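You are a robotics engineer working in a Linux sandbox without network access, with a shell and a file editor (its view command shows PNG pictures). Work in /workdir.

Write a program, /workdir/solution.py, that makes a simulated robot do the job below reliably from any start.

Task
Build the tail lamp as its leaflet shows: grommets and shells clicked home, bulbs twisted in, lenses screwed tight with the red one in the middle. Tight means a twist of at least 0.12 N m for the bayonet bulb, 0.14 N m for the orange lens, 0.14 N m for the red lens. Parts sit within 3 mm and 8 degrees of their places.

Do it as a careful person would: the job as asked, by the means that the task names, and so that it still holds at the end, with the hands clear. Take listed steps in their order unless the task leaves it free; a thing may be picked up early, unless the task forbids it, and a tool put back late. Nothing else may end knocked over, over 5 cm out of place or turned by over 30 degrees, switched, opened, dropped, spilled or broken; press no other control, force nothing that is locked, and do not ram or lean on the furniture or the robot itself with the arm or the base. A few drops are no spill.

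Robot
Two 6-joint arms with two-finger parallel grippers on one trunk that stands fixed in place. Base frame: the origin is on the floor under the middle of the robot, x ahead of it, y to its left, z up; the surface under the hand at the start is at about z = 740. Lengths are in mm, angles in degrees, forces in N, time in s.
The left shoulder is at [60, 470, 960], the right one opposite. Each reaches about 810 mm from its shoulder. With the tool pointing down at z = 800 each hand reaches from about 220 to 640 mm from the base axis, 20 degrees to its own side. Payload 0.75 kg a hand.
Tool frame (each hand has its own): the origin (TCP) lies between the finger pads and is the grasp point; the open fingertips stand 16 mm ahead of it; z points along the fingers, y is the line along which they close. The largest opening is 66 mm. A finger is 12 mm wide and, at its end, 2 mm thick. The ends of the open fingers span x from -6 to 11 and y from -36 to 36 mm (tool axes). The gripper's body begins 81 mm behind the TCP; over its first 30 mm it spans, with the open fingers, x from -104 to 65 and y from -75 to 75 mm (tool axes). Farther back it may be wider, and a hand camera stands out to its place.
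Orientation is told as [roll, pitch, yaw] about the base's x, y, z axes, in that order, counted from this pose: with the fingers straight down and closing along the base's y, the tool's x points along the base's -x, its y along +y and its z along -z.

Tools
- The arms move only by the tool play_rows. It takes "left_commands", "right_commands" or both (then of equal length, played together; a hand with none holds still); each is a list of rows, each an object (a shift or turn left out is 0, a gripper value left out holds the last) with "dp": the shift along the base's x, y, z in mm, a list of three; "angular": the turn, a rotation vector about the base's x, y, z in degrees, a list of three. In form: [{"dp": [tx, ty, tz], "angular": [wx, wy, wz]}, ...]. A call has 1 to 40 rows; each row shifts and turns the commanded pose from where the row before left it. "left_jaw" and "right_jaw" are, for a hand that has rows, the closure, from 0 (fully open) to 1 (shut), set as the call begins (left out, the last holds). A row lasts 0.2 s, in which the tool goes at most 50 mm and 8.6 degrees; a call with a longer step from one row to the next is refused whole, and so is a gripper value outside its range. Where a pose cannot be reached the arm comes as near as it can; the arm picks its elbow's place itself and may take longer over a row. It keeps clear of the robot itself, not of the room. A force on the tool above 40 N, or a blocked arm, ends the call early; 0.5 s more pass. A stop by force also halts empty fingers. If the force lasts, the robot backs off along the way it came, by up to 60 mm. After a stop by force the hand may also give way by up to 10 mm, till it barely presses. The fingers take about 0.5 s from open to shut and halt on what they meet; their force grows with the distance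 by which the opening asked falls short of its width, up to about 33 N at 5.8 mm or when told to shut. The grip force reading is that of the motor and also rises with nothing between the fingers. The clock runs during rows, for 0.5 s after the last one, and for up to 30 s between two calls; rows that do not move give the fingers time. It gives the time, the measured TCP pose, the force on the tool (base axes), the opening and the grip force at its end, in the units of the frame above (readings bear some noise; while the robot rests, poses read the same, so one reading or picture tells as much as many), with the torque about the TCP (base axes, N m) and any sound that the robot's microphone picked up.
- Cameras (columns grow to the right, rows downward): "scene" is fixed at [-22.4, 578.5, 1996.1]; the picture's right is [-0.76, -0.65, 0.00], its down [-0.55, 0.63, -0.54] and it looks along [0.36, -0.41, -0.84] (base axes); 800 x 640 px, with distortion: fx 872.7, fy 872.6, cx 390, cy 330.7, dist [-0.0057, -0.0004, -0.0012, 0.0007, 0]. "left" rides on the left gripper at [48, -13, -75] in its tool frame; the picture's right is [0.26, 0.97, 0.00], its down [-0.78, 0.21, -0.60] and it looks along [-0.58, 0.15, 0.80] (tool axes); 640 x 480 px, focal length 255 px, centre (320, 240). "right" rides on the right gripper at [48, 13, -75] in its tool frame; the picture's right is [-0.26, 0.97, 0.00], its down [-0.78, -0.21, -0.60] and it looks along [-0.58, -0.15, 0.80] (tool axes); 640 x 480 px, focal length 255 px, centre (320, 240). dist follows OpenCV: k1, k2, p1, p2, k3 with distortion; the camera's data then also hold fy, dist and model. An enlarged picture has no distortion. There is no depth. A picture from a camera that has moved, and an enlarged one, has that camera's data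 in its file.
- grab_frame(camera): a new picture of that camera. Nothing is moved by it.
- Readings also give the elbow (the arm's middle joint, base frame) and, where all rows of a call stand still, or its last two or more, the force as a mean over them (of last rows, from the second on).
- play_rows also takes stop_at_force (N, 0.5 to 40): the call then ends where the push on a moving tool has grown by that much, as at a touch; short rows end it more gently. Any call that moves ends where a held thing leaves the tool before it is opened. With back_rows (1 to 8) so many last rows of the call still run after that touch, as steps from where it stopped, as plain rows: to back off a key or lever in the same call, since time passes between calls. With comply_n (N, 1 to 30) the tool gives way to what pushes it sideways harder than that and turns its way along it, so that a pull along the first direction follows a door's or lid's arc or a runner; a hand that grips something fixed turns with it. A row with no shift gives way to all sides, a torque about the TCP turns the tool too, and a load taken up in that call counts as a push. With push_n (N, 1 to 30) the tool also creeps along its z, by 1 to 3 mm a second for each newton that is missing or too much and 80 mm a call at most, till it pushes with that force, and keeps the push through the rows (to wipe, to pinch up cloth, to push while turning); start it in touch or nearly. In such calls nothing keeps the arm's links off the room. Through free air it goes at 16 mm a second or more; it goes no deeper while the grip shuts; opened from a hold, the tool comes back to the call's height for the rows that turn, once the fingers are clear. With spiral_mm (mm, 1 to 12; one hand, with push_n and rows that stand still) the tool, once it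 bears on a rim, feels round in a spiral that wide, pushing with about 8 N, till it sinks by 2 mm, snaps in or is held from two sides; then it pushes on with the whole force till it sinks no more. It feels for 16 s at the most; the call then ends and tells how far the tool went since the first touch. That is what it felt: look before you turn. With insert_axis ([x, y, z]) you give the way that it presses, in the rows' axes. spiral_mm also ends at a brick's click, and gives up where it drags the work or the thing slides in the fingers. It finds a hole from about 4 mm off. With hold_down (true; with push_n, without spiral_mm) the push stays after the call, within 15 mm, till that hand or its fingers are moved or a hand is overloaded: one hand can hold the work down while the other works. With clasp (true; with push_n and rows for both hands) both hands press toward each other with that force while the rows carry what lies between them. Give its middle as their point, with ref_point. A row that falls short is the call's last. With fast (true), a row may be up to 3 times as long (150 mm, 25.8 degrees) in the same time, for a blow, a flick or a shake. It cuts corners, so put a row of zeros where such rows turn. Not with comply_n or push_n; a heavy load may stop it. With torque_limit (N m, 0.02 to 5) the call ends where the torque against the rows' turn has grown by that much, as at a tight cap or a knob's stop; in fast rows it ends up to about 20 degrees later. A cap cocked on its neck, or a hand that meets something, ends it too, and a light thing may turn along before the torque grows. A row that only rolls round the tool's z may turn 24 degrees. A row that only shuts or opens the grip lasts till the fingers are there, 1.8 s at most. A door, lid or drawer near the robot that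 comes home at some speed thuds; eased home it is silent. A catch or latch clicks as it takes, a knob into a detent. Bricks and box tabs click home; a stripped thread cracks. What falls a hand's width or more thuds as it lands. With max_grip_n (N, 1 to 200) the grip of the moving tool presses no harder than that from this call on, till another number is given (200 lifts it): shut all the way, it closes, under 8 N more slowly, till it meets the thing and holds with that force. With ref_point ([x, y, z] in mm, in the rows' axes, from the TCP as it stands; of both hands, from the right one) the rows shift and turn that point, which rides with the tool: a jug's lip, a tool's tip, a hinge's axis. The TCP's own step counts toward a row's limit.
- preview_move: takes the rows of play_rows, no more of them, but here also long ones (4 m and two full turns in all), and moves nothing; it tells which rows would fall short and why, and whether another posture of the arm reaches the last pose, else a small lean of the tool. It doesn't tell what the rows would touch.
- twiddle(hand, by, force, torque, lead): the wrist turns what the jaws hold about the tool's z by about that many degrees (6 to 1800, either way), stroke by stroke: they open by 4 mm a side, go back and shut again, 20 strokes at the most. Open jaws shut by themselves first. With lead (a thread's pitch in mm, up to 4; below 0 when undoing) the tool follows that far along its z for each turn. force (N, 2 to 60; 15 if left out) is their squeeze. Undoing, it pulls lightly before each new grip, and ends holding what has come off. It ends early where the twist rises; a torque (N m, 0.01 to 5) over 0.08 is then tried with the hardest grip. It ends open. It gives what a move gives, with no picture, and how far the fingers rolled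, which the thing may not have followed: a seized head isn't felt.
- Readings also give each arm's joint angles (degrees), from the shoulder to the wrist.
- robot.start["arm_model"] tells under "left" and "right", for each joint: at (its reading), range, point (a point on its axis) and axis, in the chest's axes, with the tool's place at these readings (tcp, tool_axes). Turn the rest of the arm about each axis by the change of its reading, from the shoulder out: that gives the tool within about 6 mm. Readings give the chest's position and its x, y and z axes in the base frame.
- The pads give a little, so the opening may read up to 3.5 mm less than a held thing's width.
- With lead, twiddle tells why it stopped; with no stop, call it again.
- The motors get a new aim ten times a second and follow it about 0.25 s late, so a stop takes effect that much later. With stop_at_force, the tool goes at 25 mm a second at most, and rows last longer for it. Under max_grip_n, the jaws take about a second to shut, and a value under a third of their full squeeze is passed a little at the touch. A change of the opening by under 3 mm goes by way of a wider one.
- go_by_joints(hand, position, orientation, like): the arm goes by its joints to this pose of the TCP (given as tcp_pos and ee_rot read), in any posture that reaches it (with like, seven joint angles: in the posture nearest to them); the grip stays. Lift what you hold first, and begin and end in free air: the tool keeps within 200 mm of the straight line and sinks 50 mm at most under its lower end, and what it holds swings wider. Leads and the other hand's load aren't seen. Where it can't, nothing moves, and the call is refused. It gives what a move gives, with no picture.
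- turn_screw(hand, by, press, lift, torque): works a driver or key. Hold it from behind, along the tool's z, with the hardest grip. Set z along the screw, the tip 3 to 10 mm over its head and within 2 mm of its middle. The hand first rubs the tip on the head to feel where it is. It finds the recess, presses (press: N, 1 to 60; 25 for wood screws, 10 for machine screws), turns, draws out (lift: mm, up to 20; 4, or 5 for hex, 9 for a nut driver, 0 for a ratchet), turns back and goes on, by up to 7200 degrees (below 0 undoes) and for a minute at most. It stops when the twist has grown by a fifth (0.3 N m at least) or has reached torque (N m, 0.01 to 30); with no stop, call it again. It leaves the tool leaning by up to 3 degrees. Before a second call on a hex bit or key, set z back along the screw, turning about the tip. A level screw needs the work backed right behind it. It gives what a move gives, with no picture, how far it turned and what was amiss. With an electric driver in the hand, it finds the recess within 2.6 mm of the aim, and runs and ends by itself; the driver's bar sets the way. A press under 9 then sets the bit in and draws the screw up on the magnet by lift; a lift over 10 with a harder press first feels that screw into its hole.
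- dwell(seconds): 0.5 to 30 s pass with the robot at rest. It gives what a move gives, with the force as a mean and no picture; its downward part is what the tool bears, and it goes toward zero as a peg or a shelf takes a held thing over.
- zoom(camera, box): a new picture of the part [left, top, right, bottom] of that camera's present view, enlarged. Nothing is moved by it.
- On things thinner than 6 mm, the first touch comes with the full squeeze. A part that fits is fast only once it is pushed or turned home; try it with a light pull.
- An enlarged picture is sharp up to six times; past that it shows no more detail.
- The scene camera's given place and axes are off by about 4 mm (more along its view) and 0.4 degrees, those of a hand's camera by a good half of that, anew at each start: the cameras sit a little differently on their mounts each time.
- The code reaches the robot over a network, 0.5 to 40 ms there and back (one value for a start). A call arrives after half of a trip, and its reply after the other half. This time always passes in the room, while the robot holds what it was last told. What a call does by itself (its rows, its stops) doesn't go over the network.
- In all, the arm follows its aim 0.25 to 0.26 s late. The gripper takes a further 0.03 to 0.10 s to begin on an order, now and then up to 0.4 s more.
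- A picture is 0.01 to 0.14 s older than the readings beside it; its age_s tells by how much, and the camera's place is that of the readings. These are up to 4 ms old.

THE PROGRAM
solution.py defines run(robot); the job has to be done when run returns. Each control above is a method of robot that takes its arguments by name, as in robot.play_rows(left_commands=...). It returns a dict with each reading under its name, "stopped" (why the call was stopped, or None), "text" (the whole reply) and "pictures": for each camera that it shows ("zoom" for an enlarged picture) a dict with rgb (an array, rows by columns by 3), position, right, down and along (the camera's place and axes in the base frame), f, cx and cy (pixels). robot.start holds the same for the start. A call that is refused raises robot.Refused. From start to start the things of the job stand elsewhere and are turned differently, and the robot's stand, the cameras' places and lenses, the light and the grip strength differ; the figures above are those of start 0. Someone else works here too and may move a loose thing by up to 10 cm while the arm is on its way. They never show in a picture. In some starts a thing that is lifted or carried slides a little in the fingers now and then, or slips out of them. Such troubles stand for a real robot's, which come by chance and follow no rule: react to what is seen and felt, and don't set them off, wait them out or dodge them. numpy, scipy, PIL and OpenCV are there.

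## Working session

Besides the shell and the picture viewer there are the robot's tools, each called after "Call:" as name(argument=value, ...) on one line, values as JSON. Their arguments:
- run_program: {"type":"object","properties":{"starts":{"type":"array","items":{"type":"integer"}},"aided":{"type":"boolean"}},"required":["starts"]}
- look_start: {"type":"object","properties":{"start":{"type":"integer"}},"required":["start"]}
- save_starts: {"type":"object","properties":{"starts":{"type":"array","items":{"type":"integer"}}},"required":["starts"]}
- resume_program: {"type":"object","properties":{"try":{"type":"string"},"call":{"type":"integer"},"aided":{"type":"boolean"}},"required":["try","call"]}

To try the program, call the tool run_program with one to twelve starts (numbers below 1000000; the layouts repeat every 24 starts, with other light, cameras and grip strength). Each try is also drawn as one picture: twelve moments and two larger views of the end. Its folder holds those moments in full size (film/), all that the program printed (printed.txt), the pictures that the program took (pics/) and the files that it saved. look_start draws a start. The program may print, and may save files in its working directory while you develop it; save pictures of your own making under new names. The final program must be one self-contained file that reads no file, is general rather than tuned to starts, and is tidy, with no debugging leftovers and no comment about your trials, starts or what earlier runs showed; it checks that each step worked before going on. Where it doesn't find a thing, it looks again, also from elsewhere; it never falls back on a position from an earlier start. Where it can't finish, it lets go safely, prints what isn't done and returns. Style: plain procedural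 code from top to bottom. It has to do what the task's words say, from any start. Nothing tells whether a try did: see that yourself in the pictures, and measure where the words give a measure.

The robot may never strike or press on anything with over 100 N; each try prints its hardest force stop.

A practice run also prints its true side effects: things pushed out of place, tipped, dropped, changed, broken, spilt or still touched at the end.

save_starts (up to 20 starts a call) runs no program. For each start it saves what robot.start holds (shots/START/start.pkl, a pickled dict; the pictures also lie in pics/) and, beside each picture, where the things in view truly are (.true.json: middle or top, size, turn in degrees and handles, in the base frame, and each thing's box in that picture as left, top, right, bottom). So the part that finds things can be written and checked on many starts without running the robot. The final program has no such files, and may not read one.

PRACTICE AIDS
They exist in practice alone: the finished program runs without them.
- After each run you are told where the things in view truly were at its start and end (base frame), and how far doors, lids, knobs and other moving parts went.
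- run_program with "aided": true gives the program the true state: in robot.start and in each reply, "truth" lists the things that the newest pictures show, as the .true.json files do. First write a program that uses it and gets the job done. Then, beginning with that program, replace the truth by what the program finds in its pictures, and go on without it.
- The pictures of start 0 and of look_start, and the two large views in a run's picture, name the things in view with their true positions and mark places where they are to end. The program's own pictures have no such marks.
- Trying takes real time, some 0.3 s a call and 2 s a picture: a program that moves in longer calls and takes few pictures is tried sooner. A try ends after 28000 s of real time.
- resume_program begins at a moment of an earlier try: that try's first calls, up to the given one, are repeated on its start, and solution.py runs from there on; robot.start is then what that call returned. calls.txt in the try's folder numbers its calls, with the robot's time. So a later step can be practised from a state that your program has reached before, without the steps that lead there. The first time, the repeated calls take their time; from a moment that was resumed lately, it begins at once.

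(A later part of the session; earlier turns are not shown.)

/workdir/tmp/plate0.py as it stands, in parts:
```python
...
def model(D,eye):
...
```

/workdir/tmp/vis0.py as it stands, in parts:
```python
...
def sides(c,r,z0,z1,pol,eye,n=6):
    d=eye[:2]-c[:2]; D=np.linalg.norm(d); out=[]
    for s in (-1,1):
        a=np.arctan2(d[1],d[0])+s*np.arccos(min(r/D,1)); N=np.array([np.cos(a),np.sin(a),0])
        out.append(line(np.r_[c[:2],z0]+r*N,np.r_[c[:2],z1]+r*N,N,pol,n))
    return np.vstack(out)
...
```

View /workdir/tmp/a.png

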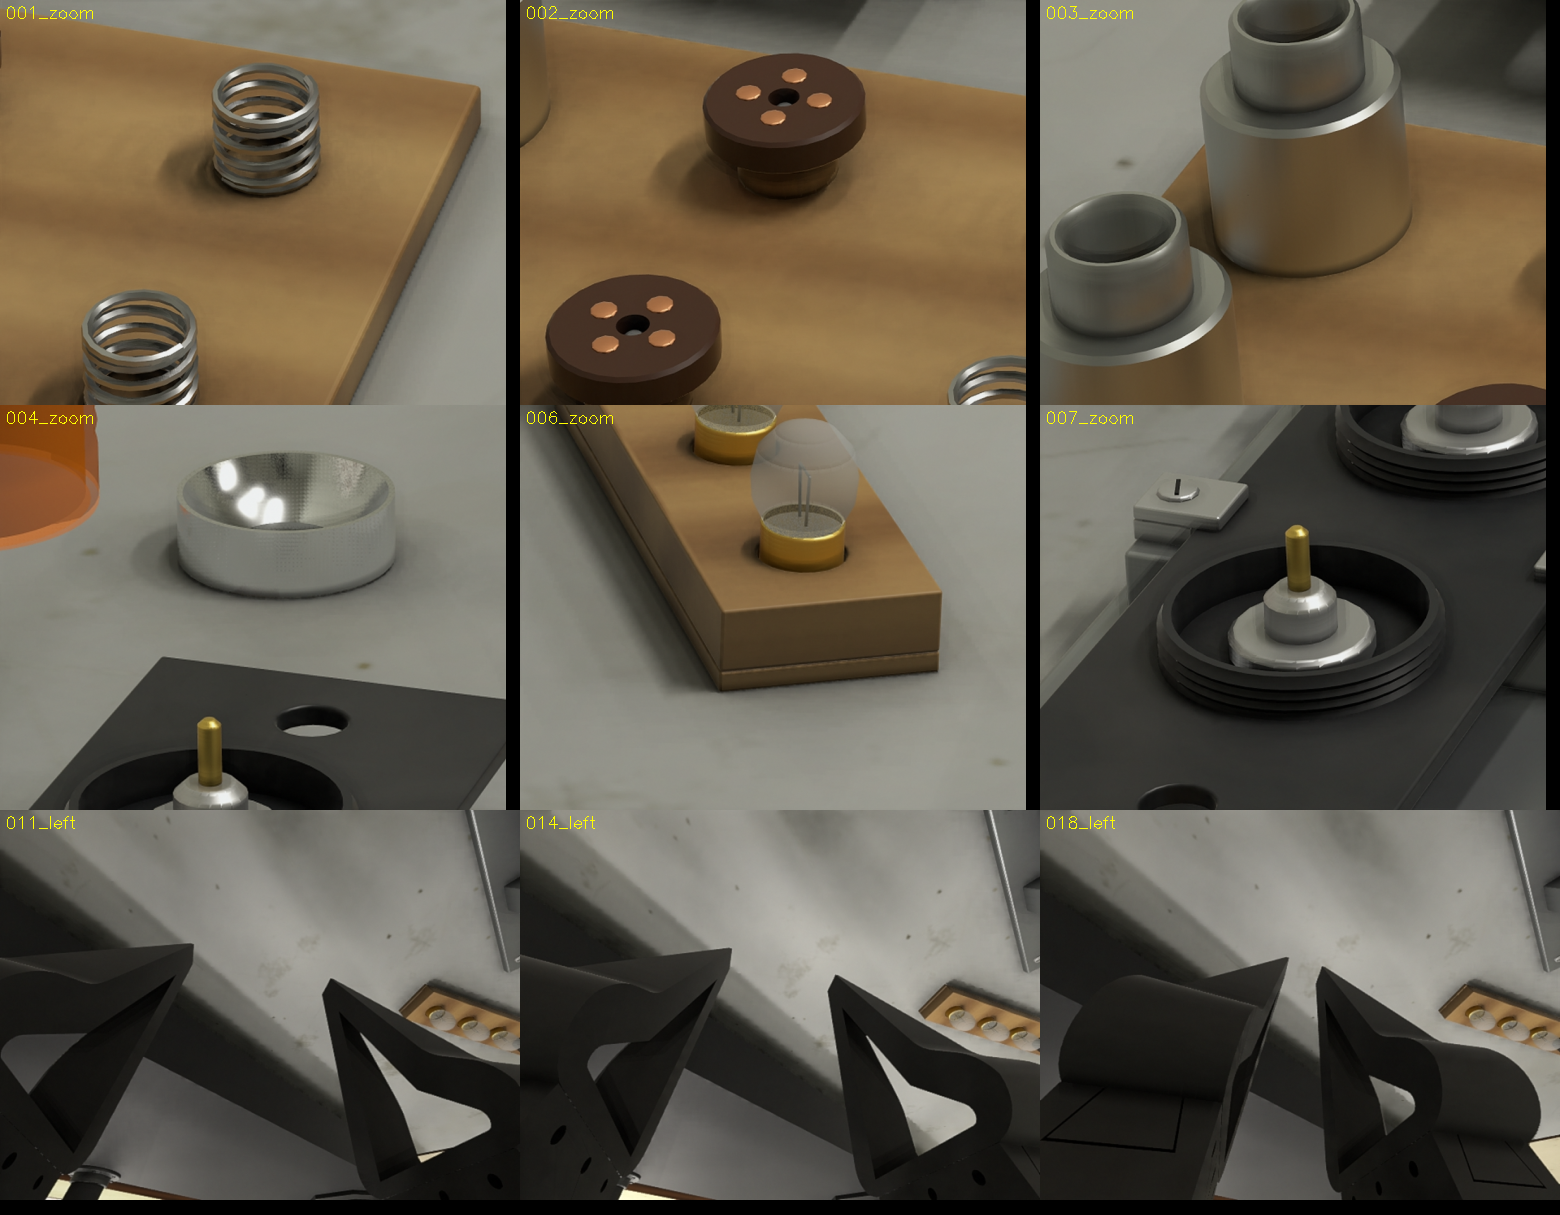

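```bash
mkdir -p /workdir/src; cd /workdir; cat > src/a_base.py <<'EOF'
"""Builds the three-lamp tail light: grommets, springs, discs, shells, reflectors, bulbs, lenses.

Lengths are in mm and angles in degrees. The arms' readings are off by a few degrees, so the hand
cameras first calibrate each arm against the base plate; every pose below is then a true one.
"""
from types import SimpleNamespace

import cv2
import numpy as np
from scipy.ndimage import map_coordinates
from scipy.spatial.transform import Rotation

HANDS = ("left", "right")
SIDE = {"left": -1.0, "right": 1.0}
UP = np.array([0.0, 0.0, 1.0])
DOWNWARD = np.diag([-1.0, 1.0, -1.0])
UPPER_ARM, FOREARM, HAND = np.array([59.55, 0.0, 300.0]), 300.0, 199.74
PAD = np.array([3.65, 0.0, 12.0])  # where the fingertips pinch, in tool axes
OPENING = 66.0
TABLE, PLATE_TOP = 740.0, 766.0

# Each joint rests off its aim by SAG, give or take PLAY, and yields by 1 / STIFFNESS degrees per N m.
SAG = np.array([-0.1, 0.75, 0.2, 0.1, 0.8, -0.1])
PLAY = np.array([0.14, 0.8, 0.32, 0.16, 0.2, 0.12])
STIFFNESS = np.array([5.0, 5.5, 5.0, 3.0, 3.0, 3.0])

# The estimate: per arm six joint offsets, two droops and the camera's shift and turn; then the plate.
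ARM = {"left": slice(0, 14), "right": slice(14, 28)}
PLATE = slice(28, 32)
ARM_SPREAD = [0.7, 0.7, 0.7, 1.5, 2.5, 2.5, 0.3, 0.2, 1.8, 1.8, 1.8, 0.2, 0.2, 0.2]


class Trouble(Exception):
    """A step that could not be done."""


# ---------------------------------------------------------------- geometry

def rz(angle):
    c, s = np.cos(np.radians(angle)), np.sin(np.radians(angle))
    return np.array([[c, -s, 0], [s, c, 0], [0, 0, 1.0]])


def ry(angle):
    c, s = np.cos(np.radians(angle)), np.sin(np.radians(angle))
    return np.array([[c, 0, s], [0, 1.0, 0], [-s, 0, c]])


def turned(vector):
    return cv2.Rodrigues(np.radians(np.asarray(vector, float)))[0]


def turn_of(matrix):
    return Rotation.from_matrix(matrix).as_rotvec(degrees=True)


def attitude(heading, tilt):
    """Tool axes with the fingers leaning towards the heading and closing level across it."""
    return rz(heading) @ ry(-tilt) @ DOWNWARD


def shoulder(hand):
    return np.array([60.0, -470.0 * SIDE[hand], 960.0])


def bearing(hand, point):
    d = point[:2] - shoulder(hand)[:2]
    return np.degrees(np.arctan2(d[1], d[0]))


def forward(hand, q):
    s = SIDE[hand]
    upper = rz(s * q[0]) @ ry(q[1])
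    fore = upper @ ry(q[2])
    axes = fore @ rz(s * q[3]) @ ry(q[4]) @ rz(s * q[5])
    return shoulder(hand) + upper @ UPPER_ARM + fore[:, 2] * FOREARM + axes[:, 2] * HAND, axes


def inverse(hand, tcp, axes):
    s = SIDE[hand]
    wrist = tcp - axes[:, 2] * HAND - shoulder(hand)
    length = np.linalg.norm(UPPER_ARM)
    crank = np.arctan2(UPPER_ARM[0], UPPER_ARM[2])
    bend = np.arccos(np.clip((wrist @ wrist - length ** 2 - FOREARM ** 2) / (2 * length * FOREARM), -1, 1))
    lean = np.arctan2(np.hypot(wrist[0], wrist[1]), wrist[2]) - crank
    lean -= np.arctan2(FOREARM * np.sin(bend), length + FOREARM * np.cos(bend))
    q1, q2, q3 = np.degrees([np.arctan2(wrist[1], wrist[0]), lean, bend + crank])
    m = (rz(q1) @ ry(q2 + q3)).T @ axes
    q4, q5, q6 = np.degrees([np.arctan2(m[1, 2], m[0, 2]), np.arccos(np.clip(m[2, 2], -1, 1)),
                             np.arctan2(m[2, 1], -m[2, 0])])
    return np.array([s * q1, q2, q3, s * q4, q5, s * q6])


def joint_error(estimate, hand, q):
    """By how much the joints truly stand off their readings q."""
    arm = estimate[ARM[hand]]
    error = arm[:6].copy()
    error[1] += arm[6] * (np.sin(np.radians(q[1] + 11)) + np.sin(np.radians(q[1] + q[2])) - 1.7)
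    error[4] += arm[7] * np.sin(np.radians(q[1] + q[2] + q[4]))
    return error


def true_pose(estimate, hand, q):
    return forward(hand, q + joint_error(estimate, hand, q))


def joints_for(w, hand, point, axes, tip=PAD):
    """The readings at which the tool's point tip truly is at point."""
    q = inverse(hand, point - axes @ tip, axes)
    return q - joint_error(w.estimate, hand, q)


def tip_place(w, hand, tip=PAD, q=None):
    tcp, axes = true_pose(w.estimate, hand, w.arm[hand].q if q is None else q)
    return tcp + axes @ tip


def jacobian(function, x, step=1e-3):
    here = function(x)
    return np.array([(function(x + d) - here) / step for d in np.eye(len(x)) * step]).T


def on_plate(w, x, y, z):
    plate = w.estimate[PLATE]
    return plate[:3] + rz(plate[3]) @ [x, y, z]


# ---------------------------------------------------------------- moving

def read_pose(reply, hand):
    axes = Rotation.from_euler("xyz", reply[hand + "_ee_rot"], degrees=True).as_matrix() @ DOWNWARD
    return np.array(reply[hand + "_tcp_pos"], float), axes


def note(w, reply):
    """Takes over the readings of a reply."""
    for hand in HANDS:
        if hand + "_tcp_pos" in reply:
            arm = w.arm[hand]
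            arm.pose = read_pose(reply, hand)
            arm.q = inverse(hand, *arm.pose)
            arm.gap = reply[hand + "_finger_gap"]
            arm.force = np.array(reply[hand + "_contact_force"], float)
            arm.moment = np.array(reply[hand + "_moment"], float)
    w.reply = reply


def new_world(robot):
    w = SimpleNamespace(robot=robot, arm={})
    w.estimate = np.r_[np.zeros(28), 500.0, 0.0, PLATE_TOP, 0.0]
    w.spread = np.diag(np.r_[ARM_SPREAD, ARM_SPREAD, 100, 100, 0.3, 10] ** 2)
    for hand in HANDS:
        tcp, axes = read_pose(robot.start, hand)
        camera = robot.start["pictures"][hand]
        w.arm[hand] = SimpleNamespace(aim=(tcp, DOWNWARD), sag=SAG.copy(), heading=0.0, tilt=0.0,
                                      mount=(axes.T @ (camera["position"] - tcp), axes.T @ camera_axes(camera)))
    note(w, robot.start)
    return w


def send(w, hand, aims, **options):
    """Plays the rows that lead the aim through these joint angles."""
    arm = w.arm[hand]
    for first in range(0, len(aims), 40):
        rows, aim = [], arm.aim
        for q in aims[first:first + 40]:
            pose = forward(hand, q)
            rows.append({"dp": (pose[0] - aim[0]).tolist(), "angular": turn_of(pose[1] @ aim[1].T).tolist()})
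            aim = pose
        note(w, w.robot.play_rows(**{hand + "_commands": rows}, **options))
        arm.aim = arm.pose if w.reply["stopped"] else aim
        if w.reply["stopped"]:
            return False
    return True


def follow(w, hand, path, **options):
    """Leads the joints along a path, each aimed ahead by its play; a joint that stays is left slack."""
    arm = w.arm[hand]
    steps = np.diff([arm.q] + list(path), axis=0)
    ahead, aims = np.zeros(6), []
    for q, step in zip(path, steps):
        ahead = np.where(abs(step) > 1e-3, np.sign(step), ahead)
        aims.append(q - arm.sag + ahead * PLAY)
    if not send(w, hand, aims, **options):
        return False
    error = arm.q - path[-1]
    arm.sag += np.where(ahead != 0, np.clip(error, -0.4, 0.4), 0)
    return True


def eased(count):
    """Shares of a move, row by row, that start and end gently."""
    t = np.arange(1, count + 1) / count
    return t * t * (3 - 2 * t)


def travel(w, hand, stations, tip=PAD, speed=30.0, **options):
    """Moves the tool's point tip along straight lines through (point, heading, tilt) stations."""
    arm = w.arm[hand]
    poses = np.array([np.r_[tip_place(w, hand, tip), arm.heading, arm.tilt]] + [np.r_[tuple(s)] for s in stations])
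    fine = np.vstack([np.linspace(a, b, 24, endpoint=False) for a, b in zip(poses, poses[1:])] + [poses[-1]])
    qs = np.array([joints_for(w, hand, f[:3], attitude(*f[3:]), tip) for f in fine])
    qs[:24] += np.outer(np.linspace(1, 0, 24), arm.q - qs[0])
    cost = np.maximum.reduce([np.linalg.norm(np.diff(fine[:, :3], axis=0), axis=1) / speed,
                              np.linalg.norm(np.diff(fine[:, 3:], axis=0), axis=1) / 5.5,
                              abs(np.diff(qs, axis=0)).max(1) / 9])
    clock = np.r_[0, np.cumsum(cost + 1e-6)]
    count = int(clock[-1]) + 5
    pace = np.minimum(np.minimum(np.arange(1, count + 1) / 2, np.arange(count, 0, -1) ** 1.5 / 8), 1)
    times = np.cumsum(pace) / pace.sum() * clock[-1]
    arm.heading, arm.tilt = poses[-1, 3:]
    return follow(w, hand, np.array([np.interp(times, clock, q) for q in qs.T]).T, **options)


def trimmed(w, hand, point, tip):
    """Joint angles that put tip at point; the heavy joints are spared steps too small for them."""
    arm = w.arm[hand]
    q = joints_for(w, hand, point, attitude(arm.heading, arm.tilt), tip)
    q = np.where(abs(q - arm.q) < [0.25, 0, 0.5, 0, 0, 0.7], arm.q, q)
    free = [1, 3, 4]
    for _ in range(2):
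        slope = jacobian(lambda v: tip_place(w, hand, tip, v), q)[:, free]
        q[free] += np.linalg.solve(slope.T @ slope + 0.02 * np.eye(3), slope.T @ (point - tip_place(w, hand, tip, q)))
    return np.where(abs(q - arm.q) < 0.025, arm.q, q)


def glide(w, hand, point, tip=PAD, speed=3.0, **options):
    """One slow, short move of tip to point."""
    start = w.arm[hand].q
    count = int(np.linalg.norm(point - tip_place(w, hand, tip)) / speed) + 3
    return follow(w, hand, start + np.outer(eased(count), trimmed(w, hand, point, tip) - start), **options)


def settle(w, hand, point, tip=PAD, within=0.25):
    """Glides until tip is at point; its height may be left a little off."""
    for _ in range(5):
        here = tip_place(w, hand, tip)
        if np.linalg.norm((point - here)[:2]) < within and abs(point[2] - here[2]) < 1:
            return
        glide(w, hand, np.r_[point[:2], here[2] if abs(point[2] - here[2]) < 0.8 else point[2]], tip)


def jaw(hand, gap):
    return {hand + "_jaw": float(np.clip(1 - gap / OPENING, 0, 1))}


def set_jaw(w, hand, gap, rows=2, **options):
    """Opens or shuts the fingers while the joints stay where they are."""
    arm = w.arm[hand]
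    send(w, hand, [arm.q - arm.sag] * rows, **jaw(hand, gap), **options)


EOF
cat > src/b_vision.py <<'EOF'
# ---------------------------------------------------------------- seeing
# A model is a table of edge samples: place (3), direction (3), outward normal (3) and the sign of the
# change in brightness along that normal (0 where it may be either).

FINGER_HULLS = [[[8.4, -0.2, 15.7], [-1.1, -0.2, 15.7], [8.4, 2.2, 15.7], [-1.1, 2.2, 15.7],
                 [-28, 7, -58], [-28, 30, -58], [21, 28, -44], [21, 5, -44]],
                [[21, 5, -42], [21, 28, -42], [28, 5, -50], [28, 27, -50],
                 [20, 7, -72], [20, 30, -72], [-20, 7, -72], [-20, 30, -72]]]
SOCKETS = (82.0, 0.0, -82.0)
HOLES = (136.0, -136.0)


def camera_axes(picture):
    u, _, v = np.linalg.svd(np.array([picture["right"], picture["down"], picture["along"]]).T)
    return u @ v


def mount_pose(w, estimate, hand):
    """The camera's true place and axes in the tool frame."""
    arm, (place, axes) = estimate[ARM[hand]], w.arm[hand].mount
    return place + arm[8:11], turned(arm[11:14]) @ axes


def camera_pose(w, estimate, view):
    tcp, tool = true_pose(estimate, view.hand, view.q)
    place, axes = mount_pose(w, estimate, view.hand)
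    return tcp + tool @ place, tool @ axes


def seen_from(camera, place, axes):
    """The pose of a thing in the camera's frame."""
    return camera[1].T @ (place - camera[0]), camera[1].T @ axes


def pixels(view, points):
    return points[..., :2] / np.maximum(points[..., 2:], 1) * view.f + view.centre


def look(w, hand, box=None):
    """A picture of the hand's camera, or of a part of it, with the fingers masked."""
    if box is None:
        picture = w.robot.grab_frame(camera=hand)["pictures"][hand]
    else:
        picture = w.robot.zoom(camera=hand, box=box)["pictures"]["zoom"]
    arm = w.arm[hand]
    tool = camera_axes(picture) @ arm.mount[1].T
    view = SimpleNamespace(hand=hand, gap=arm.gap, rgb=picture["rgb"], f=picture["f"],
                           centre=np.array([picture["cx"], picture["cy"]]) - 0.5,
                           q=inverse(hand, picture["position"] - tool @ arm.mount[0], tool))
    view.image = cv2.GaussianBlur(view.rgb.astype(np.float32), (0, 0), 0.7)
    view.mask = finger_mask(w, view)
    return view


def finger_mask(w, view):
    place, axes = mount_pose(w, w.estimate, view.hand)
    mask = np.zeros(view.rgb.shape[:2], np.uint8)
    for side in (-1, 1):
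        for hull in FINGER_HULLS:
            corners = pixels(view, ((np.array(hull) + [0, view.gap / 2, 0]) * [1, side, 1] - place) @ axes)
            cv2.fillConvexPoly(mask, cv2.convexHull(corners.astype(np.int32)), 1)
    return cv2.dilate(mask, np.ones((11, 11))) > 0


def circle(centre, radius, sign, count=48):
    angle = (np.arange(count) + 0.5) * 2 * np.pi / count
    normal = np.c_[np.cos(angle), np.sin(angle), 0 * angle]
    return np.c_[centre + radius * normal, np.cross(UP, normal), normal, np.full(count, sign)]


def line(a, b, normal, sign, count):
    a, b = np.array(a, float), np.array(b, float)
    share = (np.arange(count)[:, None] + 0.5) / count
    return np.c_[a + share * (b - a), np.tile(np.r_[(b - a) / np.linalg.norm(b - a), normal, sign], (count, 1))]


def flanks(centre, radius, low, high, sign, eye, count=6):
    """The two outlines of an upright cylinder."""
    d = eye[:2] - centre[:2]
    out = []
    for side in (-1, 1):
        angle = np.arctan2(d[1], d[0]) + side * np.arccos(min(radius / np.linalg.norm(d), 1))
        normal = np.array([np.cos(angle), np.sin(angle), 0])
        out.append(line(np.r_[centre[:2], low] + radius * normal, np.r_[centre[:2], high] + radius * normal,
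                        normal, sign, count))
    return np.vstack(out)


def hidden(points, eye, tubes, boxes=()):
    """Which points lie behind upright tubes (x, y, inner and outer radius, bottom, top) or boxes."""
    ray = eye - points
    ray[abs(ray) < 1e-9] = 1e-9
    clear = 0.3 / np.linalg.norm(ray, axis=1)
    out = np.zeros(len(points), bool)
    for x, y, inner, outer, bottom, top in tubes:
        a, b = (bottom + 0.05 - points[:, 2]) / ray[:, 2], (top - 0.05 - points[:, 2]) / ray[:, 2]
        enter, leave = np.maximum(np.minimum(a, b), clear), np.minimum(np.maximum(a, b), 1)
        off = points[:, :2] - [x, y]
        nearest = np.clip(-(off * ray[:, :2]).sum(1) / (ray[:, :2] ** 2).sum(1), enter, leave)
        r0, r1, r2 = (np.linalg.norm(off + t[:, None] * ray[:, :2], axis=1) for t in (nearest, enter, leave))
        out |= (leave > enter) & (r0 < outer - 0.05) & (np.maximum(r1, r2) > inner + 0.05)
    for low, high in boxes:
        a, b = (np.array(low) + 0.05 - points) / ray, (np.array(high) - 0.05 - points) / ray
        out |= np.maximum(np.minimum(a, b).max(1), clear) < np.minimum(np.maximum(a, b).min(1), 1)
    return out


def projected(view, samples, pose):
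    """Pixels and picture normals of the samples, and which of them are in sight."""
    points = samples[:, :3] @ pose[1].T + pose[0]
    at = pixels(view, points)
    along = pixels(view, points + 0.05 * samples[:, 3:6] @ pose[1].T) - at
    normal = np.c_[along[:, 1], -along[:, 0]] / (np.linalg.norm(along, axis=1)[:, None] + 1e-12)
    outward = pixels(view, points + 0.05 * samples[:, 6:9] @ pose[1].T) - at
    normal *= np.sign((outward * normal).sum(1) + 1e-12)[:, None]
    size = np.array(view.mask.shape[::-1])
    inside = np.clip(at, 0, size - 1).astype(int)
    sight = (points[:, 2] > 5) & (at > 3).all(1) & (at < size - 4).all(1) & ~view.mask[inside[:, 1], inside[:, 0]]
    return at, normal, sight


def find_edges(view, at, normal, sign, reach):
    """The offset along each normal to the most likely edge, and its weight."""
    steps = np.arange(-reach - 1, reach + 1.01, 0.5)
    across = np.c_[-normal[:, 1], normal[:, 0]][:, None]
    spots = (at[:, None] + steps[None, :, None] * normal[:, None]).astype(np.float32)
    profile = sum(cv2.remap(view.image, (spots + k * across).astype(np.float32), None, cv2.INTER_LINEAR,
                            borderMode=cv2.BORDER_REPLICATE) for k in (-1, 0, 1)) / 3
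    change = (profile[:, 2:] - profile[:, :-2]) / (2 * np.sqrt(profile.mean((1, 2), keepdims=True) + 4))
    slope = np.where(sign[:, None] == 0, np.sqrt((change ** 2).mean(2)), change.mean(2) * sign[:, None])
    steps = steps[1:-1]
    peak = (slope[:, 1:-1] >= slope[:, 2:]) & (slope[:, 1:-1] > slope[:, :-2])
    score = peak * np.minimum(slope[:, 1:-1], 1) * np.exp(-0.85 * (steps[1:-1] / reach) ** 2)
    best, row = score.argmax(1) + 1, np.arange(len(at))
    a, b, c = slope[row, best - 1], slope[row, best], slope[row, best + 1]
    offset = steps[best] + np.clip(0.25 * (a - c) / np.minimum(a - 2 * b + c, -1e-6), -0.5, 0.5)
    return offset, (score.max(1) > 0.08) * np.clip(b / 0.6, 0, 1)


def fit(view, model, pose_of, mean, spread, reaches, start=None):
    """Fits parameters with a Gaussian prior to the edges; gives them, their spread and the share found."""
    x, prior = (mean if start is None else start).copy(), np.linalg.inv(spread)
    for reach in reaches:
        pose = pose_of(x)
        samples = model(-pose[1].T @ pose[0])
        at, normal, sight = projected(view, samples, pose)
        if sight.sum() < 12:
            return mean, spread, 0.0
        samples, at, normal = samples[sight], at[sight], normal[sight]
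        offset, weight = find_edges(view, at, normal, samples[:, 9], reach)

        def shift(v):
            place, axes = pose_of(v)
            return (pixels(view, samples[:, :3] @ axes.T + place) * normal).sum(1)

        slope, step, miss = jacobian(shift, x), np.zeros(len(x)), offset
        for scale in (reach / 2, reach / 3, reach / 4):
            trust = weight / (1 + (miss / scale) ** 2) / (reach / 2) ** 2
            information = prior + slope.T @ (slope * trust[:, None])
            step = np.linalg.solve(information, slope.T @ (trust * offset) + prior @ (mean - x))
            miss = offset - slope @ step
        x += step
    return x, np.linalg.inv(information), float(np.mean((weight > 0.2) & (abs(miss) < reach / 2)))


# ---------------------------------------------------------------- calibrating

def finger_model(w, view):
    camera = w.arm[view.hand].mount[0]
    out = []
    for side in (-1, 1):
        near, far, root, outer, ridge = (np.array([x, side * (view.gap / 2 + y), z]) for x, y, z in (
            (8.43, -0.24, 15.66), (-1.14, -0.24, 15.66), (-21.84, 5.47, -42), (8.43, 2.2, 15.66), (17.64, 22, -30)))
        out.append(line(outer + 0.04 * (ridge - outer), ridge, [0, side, 0], 1, 20))
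        if view.gap / 2 - side * camera[1] > 12:
            out.append(line(0.8 * near + 0.2 * far, 0.2 * near + 0.8 * far, UP, 1, 8))
            out.append(line(far + 0.04 * (root - far), root, [-1, 0, 0.3], 1, 20))
    return np.vstack(out)


def calibrate_camera(w, view, reaches):
    """Learns from the fingers' outlines how the camera sits on the hand."""
    bare = SimpleNamespace(**{**vars(view), "mask": np.zeros_like(view.mask)})
    samples = finger_model(w, view)
    estimate, spread, found = fit(bare, lambda eye: samples,
                                  lambda x: seen_from(mount_pose(w, x, view.hand), np.zeros(3), np.eye(3)),
                                  w.estimate, w.spread, reaches)
    if found > 0.5:
        w.estimate, w.spread = estimate, spread
        view.mask = finger_mask(w, view)
    return found


def plate_model(eye, built=()):
    """The plate's edges in its own frame, less those behind the tubes in built."""
    out, tubes, boxes = [], list(built), [([-34.9, -155, -3.3], [34.9, 155, 0])]
    for s in (-1, 1):
        z = -3.3 * (s * eye[0] > 35)
        out.append(line([s * 34.87, -155, z], [s * 34.87, 155, z], [s, 0, 0], 1, 70))
        z = -3.3 * (s * eye[1] > 155)
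        out.append(line([-35, s * 154.95, z], [35, s * 154.95, z], [0, s, 0], 1, 20))
        out.append(circle([0, s * 136, 0], 6.37, 0, 16))
        for y in (-41, 41):
            out.append(line([s * 30, y - 6, 3], [s * 30, y + 6, 3], [-s, 0, 0], -1, 8))
            out += [line([s * 31, y + k * 7, 3], [s * 46, y + k * 7, 3], [0, k, 0], -1, 8)
                    for k in (-1, 1) if k * (eye[1] - y) < 7]
            boxes.append(([s * 38.5 - 8.5, y - 6.7, -20], [s * 38.5 + 8.5, y + 6.7, 2.7]))
    for y in SOCKETS:
        centre = np.array([0, y, 0.0])
        flange = circle([0, y, 3.72], 12.5, -1, 36)
        out += [circle([0, y, 8.34], 22.06, 1), flanks(centre, 2.03, 14, 22, 0, eye),
                flange[flange[:, 6:9] @ (eye - centre) < 0.1 * np.linalg.norm(eye - centre)]]
        tubes += [(0, y, 22.06, 24.6, 0, 8.34), (0, y, -1, 12.5, 0, 3.72), (0, y, -1, 6.2, 0, 12),
                  (0, y, -1, 1.8, 0, 26)]
    samples = np.vstack(out)
    return samples[~hidden(samples[:, :3], eye, tubes, boxes)]


def gradient_field(view, blur):
    """Brightness gradients, with strong and weak edges counting about alike."""
    grey = cv2.GaussianBlur(np.sqrt(view.image.mean(2) + 4), (0, 0), blur)
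    field = np.dstack([cv2.Sobel(grey, -1, 1, 0), cv2.Sobel(grey, -1, 0, 1)]) / 8
    return field / (np.linalg.norm(field, axis=2, keepdims=True) + 0.25) * ~view.mask[..., None]


def search_plate(w, view, field, yaws, span):
    """The best estimate among plate poses on a grid round the present one."""
    camera, plate = camera_pose(w, w.estimate, view), w.estimate[PLATE]
    grid = np.stack(np.meshgrid(*[np.arange(-span, span + 1, 3.0)] * 2, [0.0]), -1).reshape(-1, 3)
    best, estimate = -np.inf, w.estimate.copy()
    for yaw in plate[3] + yaws:
        pose = seen_from(camera, plate[:3], rz(yaw))
        samples = plate_model(-pose[1].T @ pose[0])
        samples = samples[samples[:, 9] != 0][::2]
        normal = projected(view, samples, pose)[1] * samples[:, 9:]
        at = pixels(view, (grid @ camera[1])[:, None] + (samples[:, :3] @ pose[1].T + pose[0]))
        score = (cv2.remap(field, at.astype(np.float32), None, cv2.INTER_LINEAR) * normal).sum((1, 2))
        if score.max() > best:
            best, estimate[PLATE] = score.max(), np.r_[plate[:3] + grid[score.argmax()], yaw]
    return estimate


def sight_plate(w, view, built=(), reaches=(4, 3, 2, 2), start=None):
    """Improves the estimate of the arm and the plate by one picture; gives the share of edges found."""
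    size = len(w.estimate)

    def pose_of(x):
        place, axes = camera_pose(w, x, view)
        camera = place + x[size:size + 3], turned(x[size + 3:]) @ axes
        return seen_from(camera, x[PLATE][:3], rz(x[PLATE][3]))

    spread = np.diag(np.r_[np.zeros(size), [0.2] * 3, [0.12] * 3] ** 2)
    spread[:size, :size] = w.spread
    x, spread, found = fit(view, lambda eye: plate_model(eye, built), pose_of, np.r_[w.estimate, np.zeros(6)],
                           spread, reaches, None if start is None else np.r_[start, np.zeros(6)])
    if found > 0.55:
        w.estimate, w.spread = x[:size], spread[:size, :size]
    return found


def calibrate(w, hand):
    """Shows the plate to one hand's camera from several sides."""
    side = -SIDE[hand]
    point = np.array([430.0, side * 70, 930.0])
    travel(w, hand, [(point, bearing(hand, point) + side * 30, 20)], **jaw(hand, OPENING))
    view = look(w, hand)
    print(hand, "fingers", calibrate_camera(w, view, (12, 8, 5, 3, 2)))
    span = 120 if w.spread[PLATE, PLATE][0, 0] > 900 else 36
    start = search_plate(w, view, gradient_field(view, 2.0), np.arange(-12, 13, 3.0), span)
    found = sight_plate(w, view, reaches=(10, 8, 8, 5, 5, 3, 3, 2), start=start)
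    print(hand, "plate", found, w.estimate[ARM[hand]], w.estimate[PLATE])
    if found <= 0.55:
        raise Trouble("the base plate was not found")
    for x, y, z, swing, tilt, gap in ((-15, 90, 75, 60, 0, 54), (-15, 110, 55, -55, 0, 60), (0, -60, 60, 0, 35, 66),
                                      (-10, 20, 50, 30, 25, 54)):
        point = on_plate(w, x, side * y, z)
        travel(w, hand, [(point, bearing(hand, point) + side * swing, tilt)], **jaw(hand, gap))
        view = look(w, hand)
        fingers = calibrate_camera(w, view, (3, 2, 2))
        print(hand, fingers, sight_plate(w, view, reaches=(8, 5, 3, 2, 2)), w.estimate[ARM[hand]], w.estimate[PLATE])


def park(w, hand):
    here = tip_place(w, hand)
    point = np.array([330.0, -SIDE[hand] * 400, 930.0])
    arm = w.arm[hand]
    travel(w, hand, [(np.r_[here[:2], max(here[2], 880)], arm.heading, arm.tilt), (point, bearing(hand, point), 0)])


EOF
cat > src/dev.py <<'EOF'

# ---- development harness
import pickle, traceback
np.set_printoptions(precision=2, suppress=True, linewidth=200)
LOG = []
class Rec:
    def __init__(s, robot): s._r = robot; s.start = robot.start; s.Refused = robot.Refused; s.n = 0
    def __getattr__(s, name):
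        def call(**kw):
            r = getattr(s._r, name)(**kw); s.n += 1
            LOG.append((name, kw, r))
            if r.get('stopped'): print('   [%d] stopped: %s' % (s.n, r['stopped']))
            return r
        return call
def run(robot):
    try:
        job(Rec(robot))
    except Exception:
        traceback.print_exc(file=__import__('sys').stdout)
    for _, _, r in LOG:
        for p in (r.get('pictures') or {}).values():
            p['png'] = cv2.imencode('.png', p.pop('rgb'))[1] if 'rgb' in p else None
    pickle.dump((robot.start, LOG), open('log.pkl', 'wb'))
EOF
cat > src/x1.py <<'EOF'
def job(robot):
    w = new_world(robot)
    park(w, 'right'); calibrate(w, 'left'); park(w, 'left'); calibrate(w, 'right')
    print(list(robot.grab_frame(camera='right').keys()))
    rng = np.random.default_rng(0)
    for hand in ('right', 'left'):
        for y, tilt, da in ((82, 42, 0), (0, 25, 0), (-82, 6, 0), (-150, 40, -45)):
            p = on_plate(w, 0, y * SIDE[hand], 55)
            travel(w, hand, [(p + [0, 0, 8], bearing(hand, p) + da * SIDE[hand], tilt)])
            out = [tip_place(w, hand) - p - [0, 0, 8]]
            for d in ([0, 0, 0], [0, 0, 0], [0, 0, -8], [0, 0, -16], [1, 0, -16], [1, 0, -16], [-.5, .5, -18], [-.5, .5, -20]):
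                glide(w, hand, p + d); out.append(tip_place(w, hand) - p - d)
            print(hand, w.arm[hand].q.round(), np.array(out).round(1).tolist())
            travel(w, hand, [(p + [0, 0, 20], w.arm[hand].heading, tilt)])
        park(w, hand)
EOF
cat src/a_base.py src/b_vision.py src/x1.py src/dev.py > solution.py; python3 -c "import solution"
```

```text
(no output)
```

Call:
run_program(starts=[9,0,3])

```text
start 9: the program ran to its end; ended at 177 s after 105 calls; force stops 0; side effects: none; picture: runs/011_start9/film.png
truly, at the start (base frame, mm): coil spring middle [419.0, 331.0, 755.0], turned -75.0 degrees; brown rivet disc middle [475.0, 346.0, 759.0], turned -75.0 degrees; chrome reflector middle [552.0, -158.0, 747.0], turned -100.0 degrees; coil spring middle [435.0, 273.0, 755.0], turned -5.0 degrees; brown rivet disc middle [491.0, 288.0, 759.0], turned -50.0 degrees; chrome reflector middle [618.0, -274.0, 747.0], turned -93.0 degrees; coil spring middle [450.0, 215.0, 755.0], turned 65.0 degrees; brown rivet disc middle [506.0, 231.0, 759.0], turned -25.0 degrees; chrome reflector middle [534.0, -314.0, 747.0], turned -82.0 degrees; holder shell middle [531.0, 361.0, 767.0], turned -75.0 degrees; bayonet bulb middle [466.0, -178.0, 762.0], turned -101.0 degrees; orange lens middle [699.0, -255.0, 774.0], turned -98.0 degrees; holder shell middle [547.0, 304.0, 767.0], turned -75.0 degrees; bayonet bulb middle [457.0, -222.0, 762.0], turned -101.0 degrees; red lens middle [619.0, -44.0, 774.0], turned -89.0 degrees; holder shell middle [562.0, 246.0, 767.0], turned -75.0 degrees
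truly, at the end (base frame, mm): coil spring middle [419.0, 331.0, 755.0], turned -75.0 degrees; brown rivet disc middle [475.0, 346.0, 759.0], turned -75.0 degrees; chrome reflector middle [535.0, -214.0, 747.0], turned -106.0 degrees; coil spring middle [435.0, 273.0, 755.0], turned -5.0 degrees; brown rivet disc middle [491.0, 288.0, 759.0], turned -50.0 degrees; chrome reflector middle [618.0, -274.0, 747.0], turned -93.0 degrees; coil spring middle [450.0, 215.0, 755.0], turned 65.0 degrees; brown rivet disc middle [506.0, 231.0, 759.0], turned -25.0 degrees; chrome reflector middle [534.0, -314.0, 747.0], turned -82.0 degrees; holder shell middle [531.0, 361.0, 767.0], turned -75.0 degrees; bayonet bulb middle [466.0, -178.0, 762.0], turned -101.0 degrees; orange lens middle [699.0, -255.0, 774.0], turned -98.0 degrees; holder shell middle [547.0, 304.0, 767.0], turned -75.0 degrees; bayonet bulb middle [457.0, -222.0, 762.0], turned -101.0 degrees; red lens middle [619.0, -44.0, 774.0], turned -89.0 degrees; holder shell middle [562.0, 246.0, 767.0], turned -75.0 degrees
91  2.41  0.16 -0.13  1.9   1.1  -0.57 -0.03 -0.12 -0.37] [496.95  22.01 765.99  -0.09]
right fingers 1.0
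right plate 0.9461206896551724 [-0.29 -0.23  0.22  1.17 -2.49 -1.7   0.   -0.   -2.6  -1.42  3.31 -0.26 -0.06  0.36] [503.27  28.34 766.     0.71]
right 0.8541666666666666 0.9201388888888888 [-0.28 -0.12 -0.06  1.26 -2.06 -1.66  0.03 -0.07 -2.51 -1.41  3.21 -0.24 -0.09  0.35] [502.89  28.   766.     0.66]
right 0.9166666666666666 0.9148936170212766 [-0.24 -0.08 -0.21  1.28 -1.84 -1.46  0.14  0.09 -2.47 -1.45  3.08 -0.27 -0.07  0.33] [502.01  27.38 766.08   0.5 ]
right 1.0 0.8888888888888888 [-0.19 -0.02 -0.33  1.27 -1.84 -1.37  0.07  0.25 -2.52 -1.45  3.19 -0.28 -0.07  0.35] [502.19  28.04 766.06   0.44]
right 0.84375 0.9331619537275064 [-0.21 -0.03 -0.3   1.31 -1.85 -1.39  0.07  0.22 -2.53 -1.49  3.23 -0.3  -0.07  0.34] [502.11  28.07 766.06   0.42]
['stopped', 'text', 'taken', 'pictures']
right [53. 66. 37. -0. 36.  2.] [[0.7, 0.9, 2.1], [0.2, -0.7, 1.3], [-1.6, -1.4, -2.6], [0.2, -0.3, -1.6], [1.1, 1.6, 2.7], [-0.1, 1.1, 1.9], [1.3, 0.7, 0.8], [1.7, 1.3, 3.5], [0.3, 2.0, 3.1]]
right [49. 59. 45. -1. 53.  1.] [[0.0, 2.2, 3.8], [1.3, 1.9, 4.8], [1.3, 0.4, 2.1], [2.0, 1.3, 2.9], [-1.7, -0.9, -2.6], [2.8, 1.1, 2.7], [-2.0, -0.6, -1.3], [-1.0, -1.9, -3.0], [0.7, 1.8, -0.0]]
right [43. 61. 36. -1. 78.  1.] [[1.1, 1.9, 4.8], [2.4, 0.5, 5.1], [-0.6, -0.6, 0.6], [-0.4, -0.7, -2.6], [-1.8, -1.8, -1.3], [-0.9, -1.5, -0.6], [-0.8, -1.7, -2.6], [1.2, 1.3, 1.3], [0.9, 1.0, 2.0]]
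right [ 50.  41.  87. -55.  44.  96.] [[-2.0, 1.7, 4.4], [-0.5, 2.4, 3.9], [-0.6, 1.4, 1.1], [-0.4, 1.0, 0.3], [0.4, -0.3, 0.1], [-0.7, -1.1, -0.3], [-0.2, -0.2, 0.3], [-0.4, 1.9, -1.0], [-0.1, 0.7, 0.2]]
left [50. 54. 61. -1. 24. -2.] [[0.8, 4.3, -8.4], [0.3, -0.3, 0.1], [-0.4, 0.8, -0.5], [1.2, -1.6, 2.9], [0.3, 0.3, -1.3], [-2.2, 2.0, -2.8], [-0.5, 0.3, -1.6], [0.2, -0.7, 0.3], [0.6, 0.9, 0.7]]
left [46. 49. 66. -1. 42. -2.] [[2.8, 0.2, 4.0], [0.2, -1.0, 2.4], [-0.1, 1.8, -2.1], [-0.9, -0.4, -0.6], [0.2, -0.0, 0.7], [-0.3, -0.9, -2.1], [-1.2, 0.2, -2.5], [2.1, -1.3, 2.9], [-2.7, 1.1, -1.3]]
left [40. 50. 59. -1. 66. -2.] [[0.9, -1.4, 1.1], [0.7, 0.9, 0.4], [-0.6, 0.2, -1.8], [-1.1, 0.5, 0.3], [-2.4, 1.8, -2.7], [0.1, 0.1, -1.3], [-0.5, 0.3, -0.5], [0.8, -0.0, 1.4], [-0.1, -0.7, 1.5]]
left [ 46.  36.  96. -59.  40. 100.] [[-0.3, 0.6, 2.4], [-1.0, 0.5, -0.2], [-0.8, -0.5, -0.3], [0.7, 0.1, 0.7], [-0.1, -0.6, 1.3], [0.6, 0.6, -0.8], [-0.9, -0.3, -0.8], [0.0, 0.4, -0.0], [0.4, -0.3, 0.2]]

start 0: the program ran to its end; ended at 180 s after 105 calls; force stops 0; side effects: none; picture: runs/011_start0/film.png
truly, at the start (base frame, mm): coil spring middle [410.0, 399.0, 755.0], turned -124.0 degrees; brown rivet disc middle [459.0, 367.0, 759.0], turned -124.0 degrees; chrome reflector middle [486.0, -195.0, 747.0], turned -57.0 degrees; coil spring middle [377.0, 349.0, 755.0], turned -54.0 degrees; brown rivet disc middle [425.0, 317.0, 759.0], turned -99.0 degrees; chrome reflector middle [562.0, -155.0, 747.0], turned -69.0 degrees; coil spring middle [344.0, 299.0, 755.0], turned 16.0 degrees; brown rivet disc middle [392.0, 267.0, 759.0], turned -74.0 degrees; chrome reflector middle [494.0, -359.0, 747.0], turned -65.0 degrees; holder shell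 middle [507.0, 334.0, 767.0], turned -124.0 degrees; bayonet bulb middle [387.0, -97.0, 762.0], turned -99.0 degrees; orange lens middle [642.0, -261.0, 774.0], turned -95.0 degrees; holder shell middle [474.0, 284.0, 767.0], turned -124.0 degrees; bayonet bulb middle [379.0, -141.0, 762.0], turned -99.0 degrees; red lens middle [649.0, -136.0, 774.0], turned -88.0 degrees; holder shell middle [440.0, 235.0, 767.0], turned -124.0 degrees
truly, at the end (base frame, mm): brown rivet disc middle [459.0, 367.0, 759.0], turned -124.0 degrees; chrome reflector middle [486.0, -195.0, 747.0], turned -57.0 degrees; chrome reflector middle [562.0, -155.0, 747.0], turned -69.0 degrees; coil spring middle [344.0, 299.0, 755.0], turned 16.0 degrees; chrome reflector middle [494.0, -359.0, 747.0], turned -65.0 degrees; holder shell middle [507.0, 334.0, 767.0], turned -124.0 degrees; bayonet bulb middle [387.0, -97.0, 762.0], turned -99.0 degrees; orange lens middle [642.0, -261.0, 774.0], turned -95.0 degrees; holder shell middle [474.0, 284.0, 767.0], turned -124.0 degrees; bayonet bulb middle [379.0, -141.0, 762.0], turned -99.0 degrees; red lens middle [649.0, -136.0, 774.0], turned -88.0 degrees; holder shell middle [440.0, 235.0, 767.0], turned -124.0 degrees; bayonet bulb middle [372.0, -186.0, 762.0], turned -99.0 degrees; orange lens middle [735.0, -242.0, 774.0], turned -71.0 degrees; mounting grommet middle [365.0, -230.0, 758.0], turned -99.0 degrees; mounting grommet middle [358.0, -275.0, 758.0], turned -99.0 degrees
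 0.1  -0.47 -0.45 -0.98 -0.    0.   -0.05] [507.54  30.62 765.99   0.61]
right fingers 1.0
right plate 0.985655737704918 [ 0.53  0.34 -0.2  -1.25 -1.95  0.48 -0.01 -0.    1.42  1.13 -4.93 -0.05 -0.01  0.04] [502.39  25.2  765.99  -0.07]
right 0.875 0.9639344262295082 [ 0.42  0.49 -0.55 -1.05 -1.77  0.17 -0.2  -0.02  1.42  1.09 -4.97 -0.07 -0.    0.04] [502.89  25.64 766.     0.01]
right 0.9791666666666666 0.951271186440678 [ 0.44  0.48 -0.58 -1.16 -1.72  0.31 -0.19 -0.01  1.24  0.99 -5.02 -0.1   0.13 -0.  ] [502.6   25.5  766.01  -0.05]
right 0.9583333333333334 0.9156626506024096 [ 0.36  0.48 -0.62 -1.07 -1.58  0.16 -0.04  0.04  1.26  0.96 -4.98 -0.11  0.11 -0.01] [502.44  24.91 766.01  -0.  ]
right 0.84375 0.9773299748110831 [ 0.37  0.49 -0.64 -1.09 -1.59  0.17 -0.06  0.03  1.28  0.94 -4.98 -0.13  0.1  -0.01] [502.49  24.96 766.02   0.01]
['stopped', 'text', 'taken', 'pictures']
right [52. 64. 39.  2. 35. -0.] [[-0.8, -0.8, -1.1], [-0.9, -1.1, -2.0], [1.1, 1.4, 3.4], [0.6, 0.7, 2.4], [0.8, 1.1, 4.2], [0.3, -0.8, -2.8], [0.5, 1.7, 2.6], [1.8, 2.0, 1.6], [0.1, 1.3, 2.0]]
right [48. 58. 46.  1. 53. -1.] [[0.6, 0.5, 2.6], [-1.1, 0.4, 2.4], [0.4, -0.5, 1.4], [-1.5, -0.9, -3.1], [0.3, -1.6, -0.6], [-0.0, 0.2, 0.6], [-0.5, -0.1, -0.6], [0.4, -0.1, -1.9], [0.7, 1.1, 0.2]]
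right [43. 60. 39.  2. 77. -0.] [[-0.2, 2.2, 2.5], [0.3, 0.1, 0.8], [-0.3, -0.3, -0.4], [-0.6, -0.9, -2.5], [0.2, 1.1, 1.2], [0.1, -0.0, 1.4], [0.6, 0.4, 1.0], [0.6, -0.3, 1.4], [-0.9, -0.1, -1.2]]
right [ 49.  40.  88. -54.  43.  96.] [[-3.2, 0.4, 2.5], [-2.3, -0.5, 1.5], [-0.3, -0.9, 1.2], [-0.9, -0.5, -1.4], [-1.5, -0.8, -1.3], [1.6, 1.8, 0.8], [-0.4, 0.6, 0.0], [-0.9, -0.3, -1.7], [1.5, 0.9, 1.4]]
left [49. 53. 62.  3. 25. -3.] [[-0.7, 3.7, -5.6], [0.3, -0.8, -0.4], [-0.2, -0.3, -0.8], [-0.1, -0.3, 1.0], [0.9, 0.2, 1.6], [-0.0, 0.4, 1.2], [-0.7, 1.0, -3.7], [-0.4, -0.6, -3.2], [-1.2, 0.7, -2.0]]
left [45. 48. 65.  2. 44. -2.] [[-0.6, -1.1, 2.2], [2.6, -1.6, 5.3], [-1.0, -0.2, -1.9], [-0.9, 1.1, -1.2], [-0.9, 0.9, -0.7], [0.9, -0.8, 0.7], [0.9, -1.0, 1.0], [1.1, -0.8, 1.2], [-0.4, 0.8, 1.0]]
left [39. 50. 58.  2. 68. -2.] [[3.0, 1.3, 2.3], [0.2, -0.6, -1.4], [-1.4, 0.7, -0.3], [2.0, -1.8, 4.3], [-0.8, 2.3, -3.7], [-2.6, -0.1, -1.6], [-0.5, -0.1, -0.4], [1.5, -0.9, 1.7], [1.4, -0.9, 1.6]]
left [ 45.  36.  97. -57.  41.  99.] [[-0.1, -1.7, 4.4], [-0.5, -1.5, 1.3], [-0.8, 0.2, -0.6], [0.4, 0.2, -1.2], [-0.0, -0.2, 0.3], [-0.5, -0.1, -0.0], [-1.5, -0.6, -1.2], [0.1, -1.5, 0.7], [0.1, -0.5, 0.4]]

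start 3: the program ran to its end; ended at 179 s after 105 calls; force stops 0; side effects: none; picture: runs/011_start3/film.png
truly, at the start (base frame, mm): coil spring middle [471.0, 412.0, 755.0], turned -119.0 degrees; brown rivet disc middle [522.0, 384.0, 759.0], turned -119.0 degrees; chrome reflector middle [554.0, -180.0, 747.0], turned -92.0 degrees; coil spring middle [442.0, 359.0, 755.0], turned -49.0 degrees; brown rivet disc middle [493.0, 331.0, 759.0], turned -94.0 degrees; chrome reflector middle [482.0, -231.0, 747.0], turned -93.0 degrees; coil spring middle [413.0, 306.0, 755.0], turned 21.0 degrees; brown rivet disc middle [464.0, 279.0, 759.0], turned -69.0 degrees; chrome reflector middle [442.0, -388.0, 747.0], turned -95.0 degrees; holder shell middle [572.0, 356.0, 767.0], turned -119.0 degrees; bayonet bulb middle [384.0, -98.0, 762.0], turned -79.0 degrees; orange lens middle [621.0, -256.0, 774.0], turned -71.0 degrees; holder shell middle [544.0, 303.0, 767.0], turned -119.0 degrees; bayonet bulb middle [393.0, -142.0, 762.0], turned -79.0 degrees; red lens middle [628.0, -151.0, 774.0], turned -86.0 degrees; holder shell middle [515.0, 251.0, 767.0], turned -119.0 degrees
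truly, at the end (base frame, mm): coil spring middle [471.0, 412.0, 755.0], turned -119.0 degrees; brown rivet disc middle [522.0, 384.0, 759.0], turned -119.0 degrees; chrome reflector middle [554.0, -180.0, 747.0], turned -92.0 degrees; coil spring middle [442.0, 359.0, 755.0], turned -49.0 degrees; brown rivet disc middle [493.0, 331.0, 759.0], turned -94.0 degrees; chrome reflector middle [482.0, -231.0, 747.0], turned -93.0 degrees; chrome reflector middle [442.0, -388.0, 747.0], turned -95.0 degrees; holder shell middle [572.0, 356.0, 767.0], turned -119.0 degrees; bayonet bulb middle [384.0, -98.0, 762.0], turned -79.0 degrees; orange lens middle [621.0, -256.0, 774.0], turned -71.0 degrees; holder shell middle [544.0, 303.0, 767.0], turned -119.0 degrees; bayonet bulb middle [393.0, -142.0, 762.0], turned -79.0 degrees; red lens middle [628.0, -151.0, 774.0], turned -86.0 degrees; bayonet bulb middle [402.0, -186.0, 762.0], turned -79.0 degrees; orange lens middle [716.0, -350.0, 774.0], turned -111.0 degrees; mounting grommet middle [411.0, -230.0, 758.0], turned -79.0 degrees
1.02  1.98  1.64 -0.11  0.15  0.27] [513.26  50.56 765.93   1.94]
right fingers 0.9791666666666666
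right plate 0.9649484536082474 [ 1.08  0.37 -0.81 -0.73 -0.79  0.4  -0.01 -0.   -1.01  0.16  1.62 -0.02  0.01  0.21] [496.38  32.18 765.88  -0.36]
right 0.8333333333333334 0.9351535836177475 [ 1.02  0.18 -0.64 -0.51 -0.63  0.4  -0.08 -0.   -1.09  0.18  1.72 -0.    0.03  0.22] [495.25  30.95 765.88  -0.51]
right 0.90625 0.9313304721030042 [ 0.96  0.22 -0.78 -0.27 -0.45  0.33  0.03  0.11 -0.97  0.21  1.72  0.02 -0.05  0.22] [494.76  30.47 765.92  -0.58]
right 0.96875 0.2645739910313901 [ 0.96  0.22 -0.78 -0.26 -0.45  0.31  0.03  0.11 -0.98  0.24  1.71  0.02 -0.04  0.24] [494.76  30.48 765.92  -0.58]
right 0.8229166666666666 0.9553349875930521 [ 0.84  0.23 -0.9  -0.18 -0.25  0.03  0.14  0.05 -1.01  0.27  1.82  0.03 -0.05  0.25] [494.67  29.76 765.96  -0.48]
['stopped', 'text', 'taken', 'pictures']
right [52. 64. 40.  1. 34. -1.] [[-1.5, -2.5, -3.0], [-1.7, -1.3, -4.2], [0.5, 0.2, 1.8], [-1.7, -0.9, -3.2], [-0.2, -1.6, -3.6], [-0.2, 0.8, 1.0], [-0.7, 0.1, -1.4], [0.5, -0.1, 0.7], [0.6, 2.7, 5.9]]
right [48. 58. 47.  1. 51. -1.] [[1.9, 0.3, 1.7], [1.0, 0.3, 3.6], [-0.1, -0.5, 0.5], [-0.6, 1.9, 1.7], [1.6, 0.1, 2.2], [0.2, 0.3, -1.6], [-1.4, -0.5, -2.2], [-0.1, 0.3, -1.7], [0.7, 0.1, 0.8]]
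right [43. 59. 41.  0. 75. -0.] [[0.6, 1.6, 6.2], [2.5, 1.1, 5.8], [-1.0, -0.5, -2.8], [0.3, 0.6, 0.2], [0.8, -0.1, 3.1], [-0.6, -0.7, 1.3], [0.4, 0.3, -2.3], [1.1, 1.5, -0.4], [0.2, 0.7, 1.5]]
right [ 50.  39.  90. -55.  41.  96.] [[-0.5, 5.0, 10.2], [1.5, 4.7, 9.9], [1.1, 1.6, 6.0], [0.5, 2.4, 1.6], [-0.7, -1.8, -1.6], [-0.7, 0.1, -1.0], [0.1, -0.3, 0.1], [0.2, 0.8, -0.2], [-0.1, -1.3, 0.1]]
left [47. 51. 65. 10. 21. -5.] [[0.4, 3.0, -3.4], [-1.0, 0.8, -1.3], [0.1, 0.7, -1.4], [0.3, 0.4, 1.4], [-0.3, 0.1, -0.8], [0.6, -1.5, 1.3], [-0.0, 0.6, -0.9], [-1.7, 1.2, -1.7], [0.9, -0.0, 2.1]]
left [42. 46. 68.  9. 40. -4.] [[2.5, -1.6, 4.9], [-0.4, -1.5, 1.9], [-0.4, 2.9, -2.5], [0.4, 0.1, 1.6], [-0.3, -2.2, -0.4], [-1.3, 0.8, -0.7], [0.6, -0.4, -0.3], [-0.6, -0.4, -1.2], [-0.0, -0.1, 0.8]]
left [36. 48. 62. 10. 64. -4.] [[0.6, -3.1, 3.8], [2.2, -1.2, 2.6], [-1.1, 0.9, -1.2], [-0.6, 1.2, -3.6], [0.0, -0.3, 1.9], [-0.9, 0.4, -0.8], [1.3, -0.8, 0.4], [0.2, 0.6, -0.8], [0.2, -0.7, 0.6]]
left [ 43.  35.  98. -50.  39.  99.] [[-1.0, -0.5, 4.3], [-0.7, -1.4, 3.8], [0.2, 0.7, 0.6], [-1.5, -0.9, -1.5], [-0.2, -0.1, 0.6], [1.0, -1.0, 1.3], [-1.6, 1.5, -2.4], [0.4, -0.2, 0.2], [0.1, -0.6, 0.0]]
```

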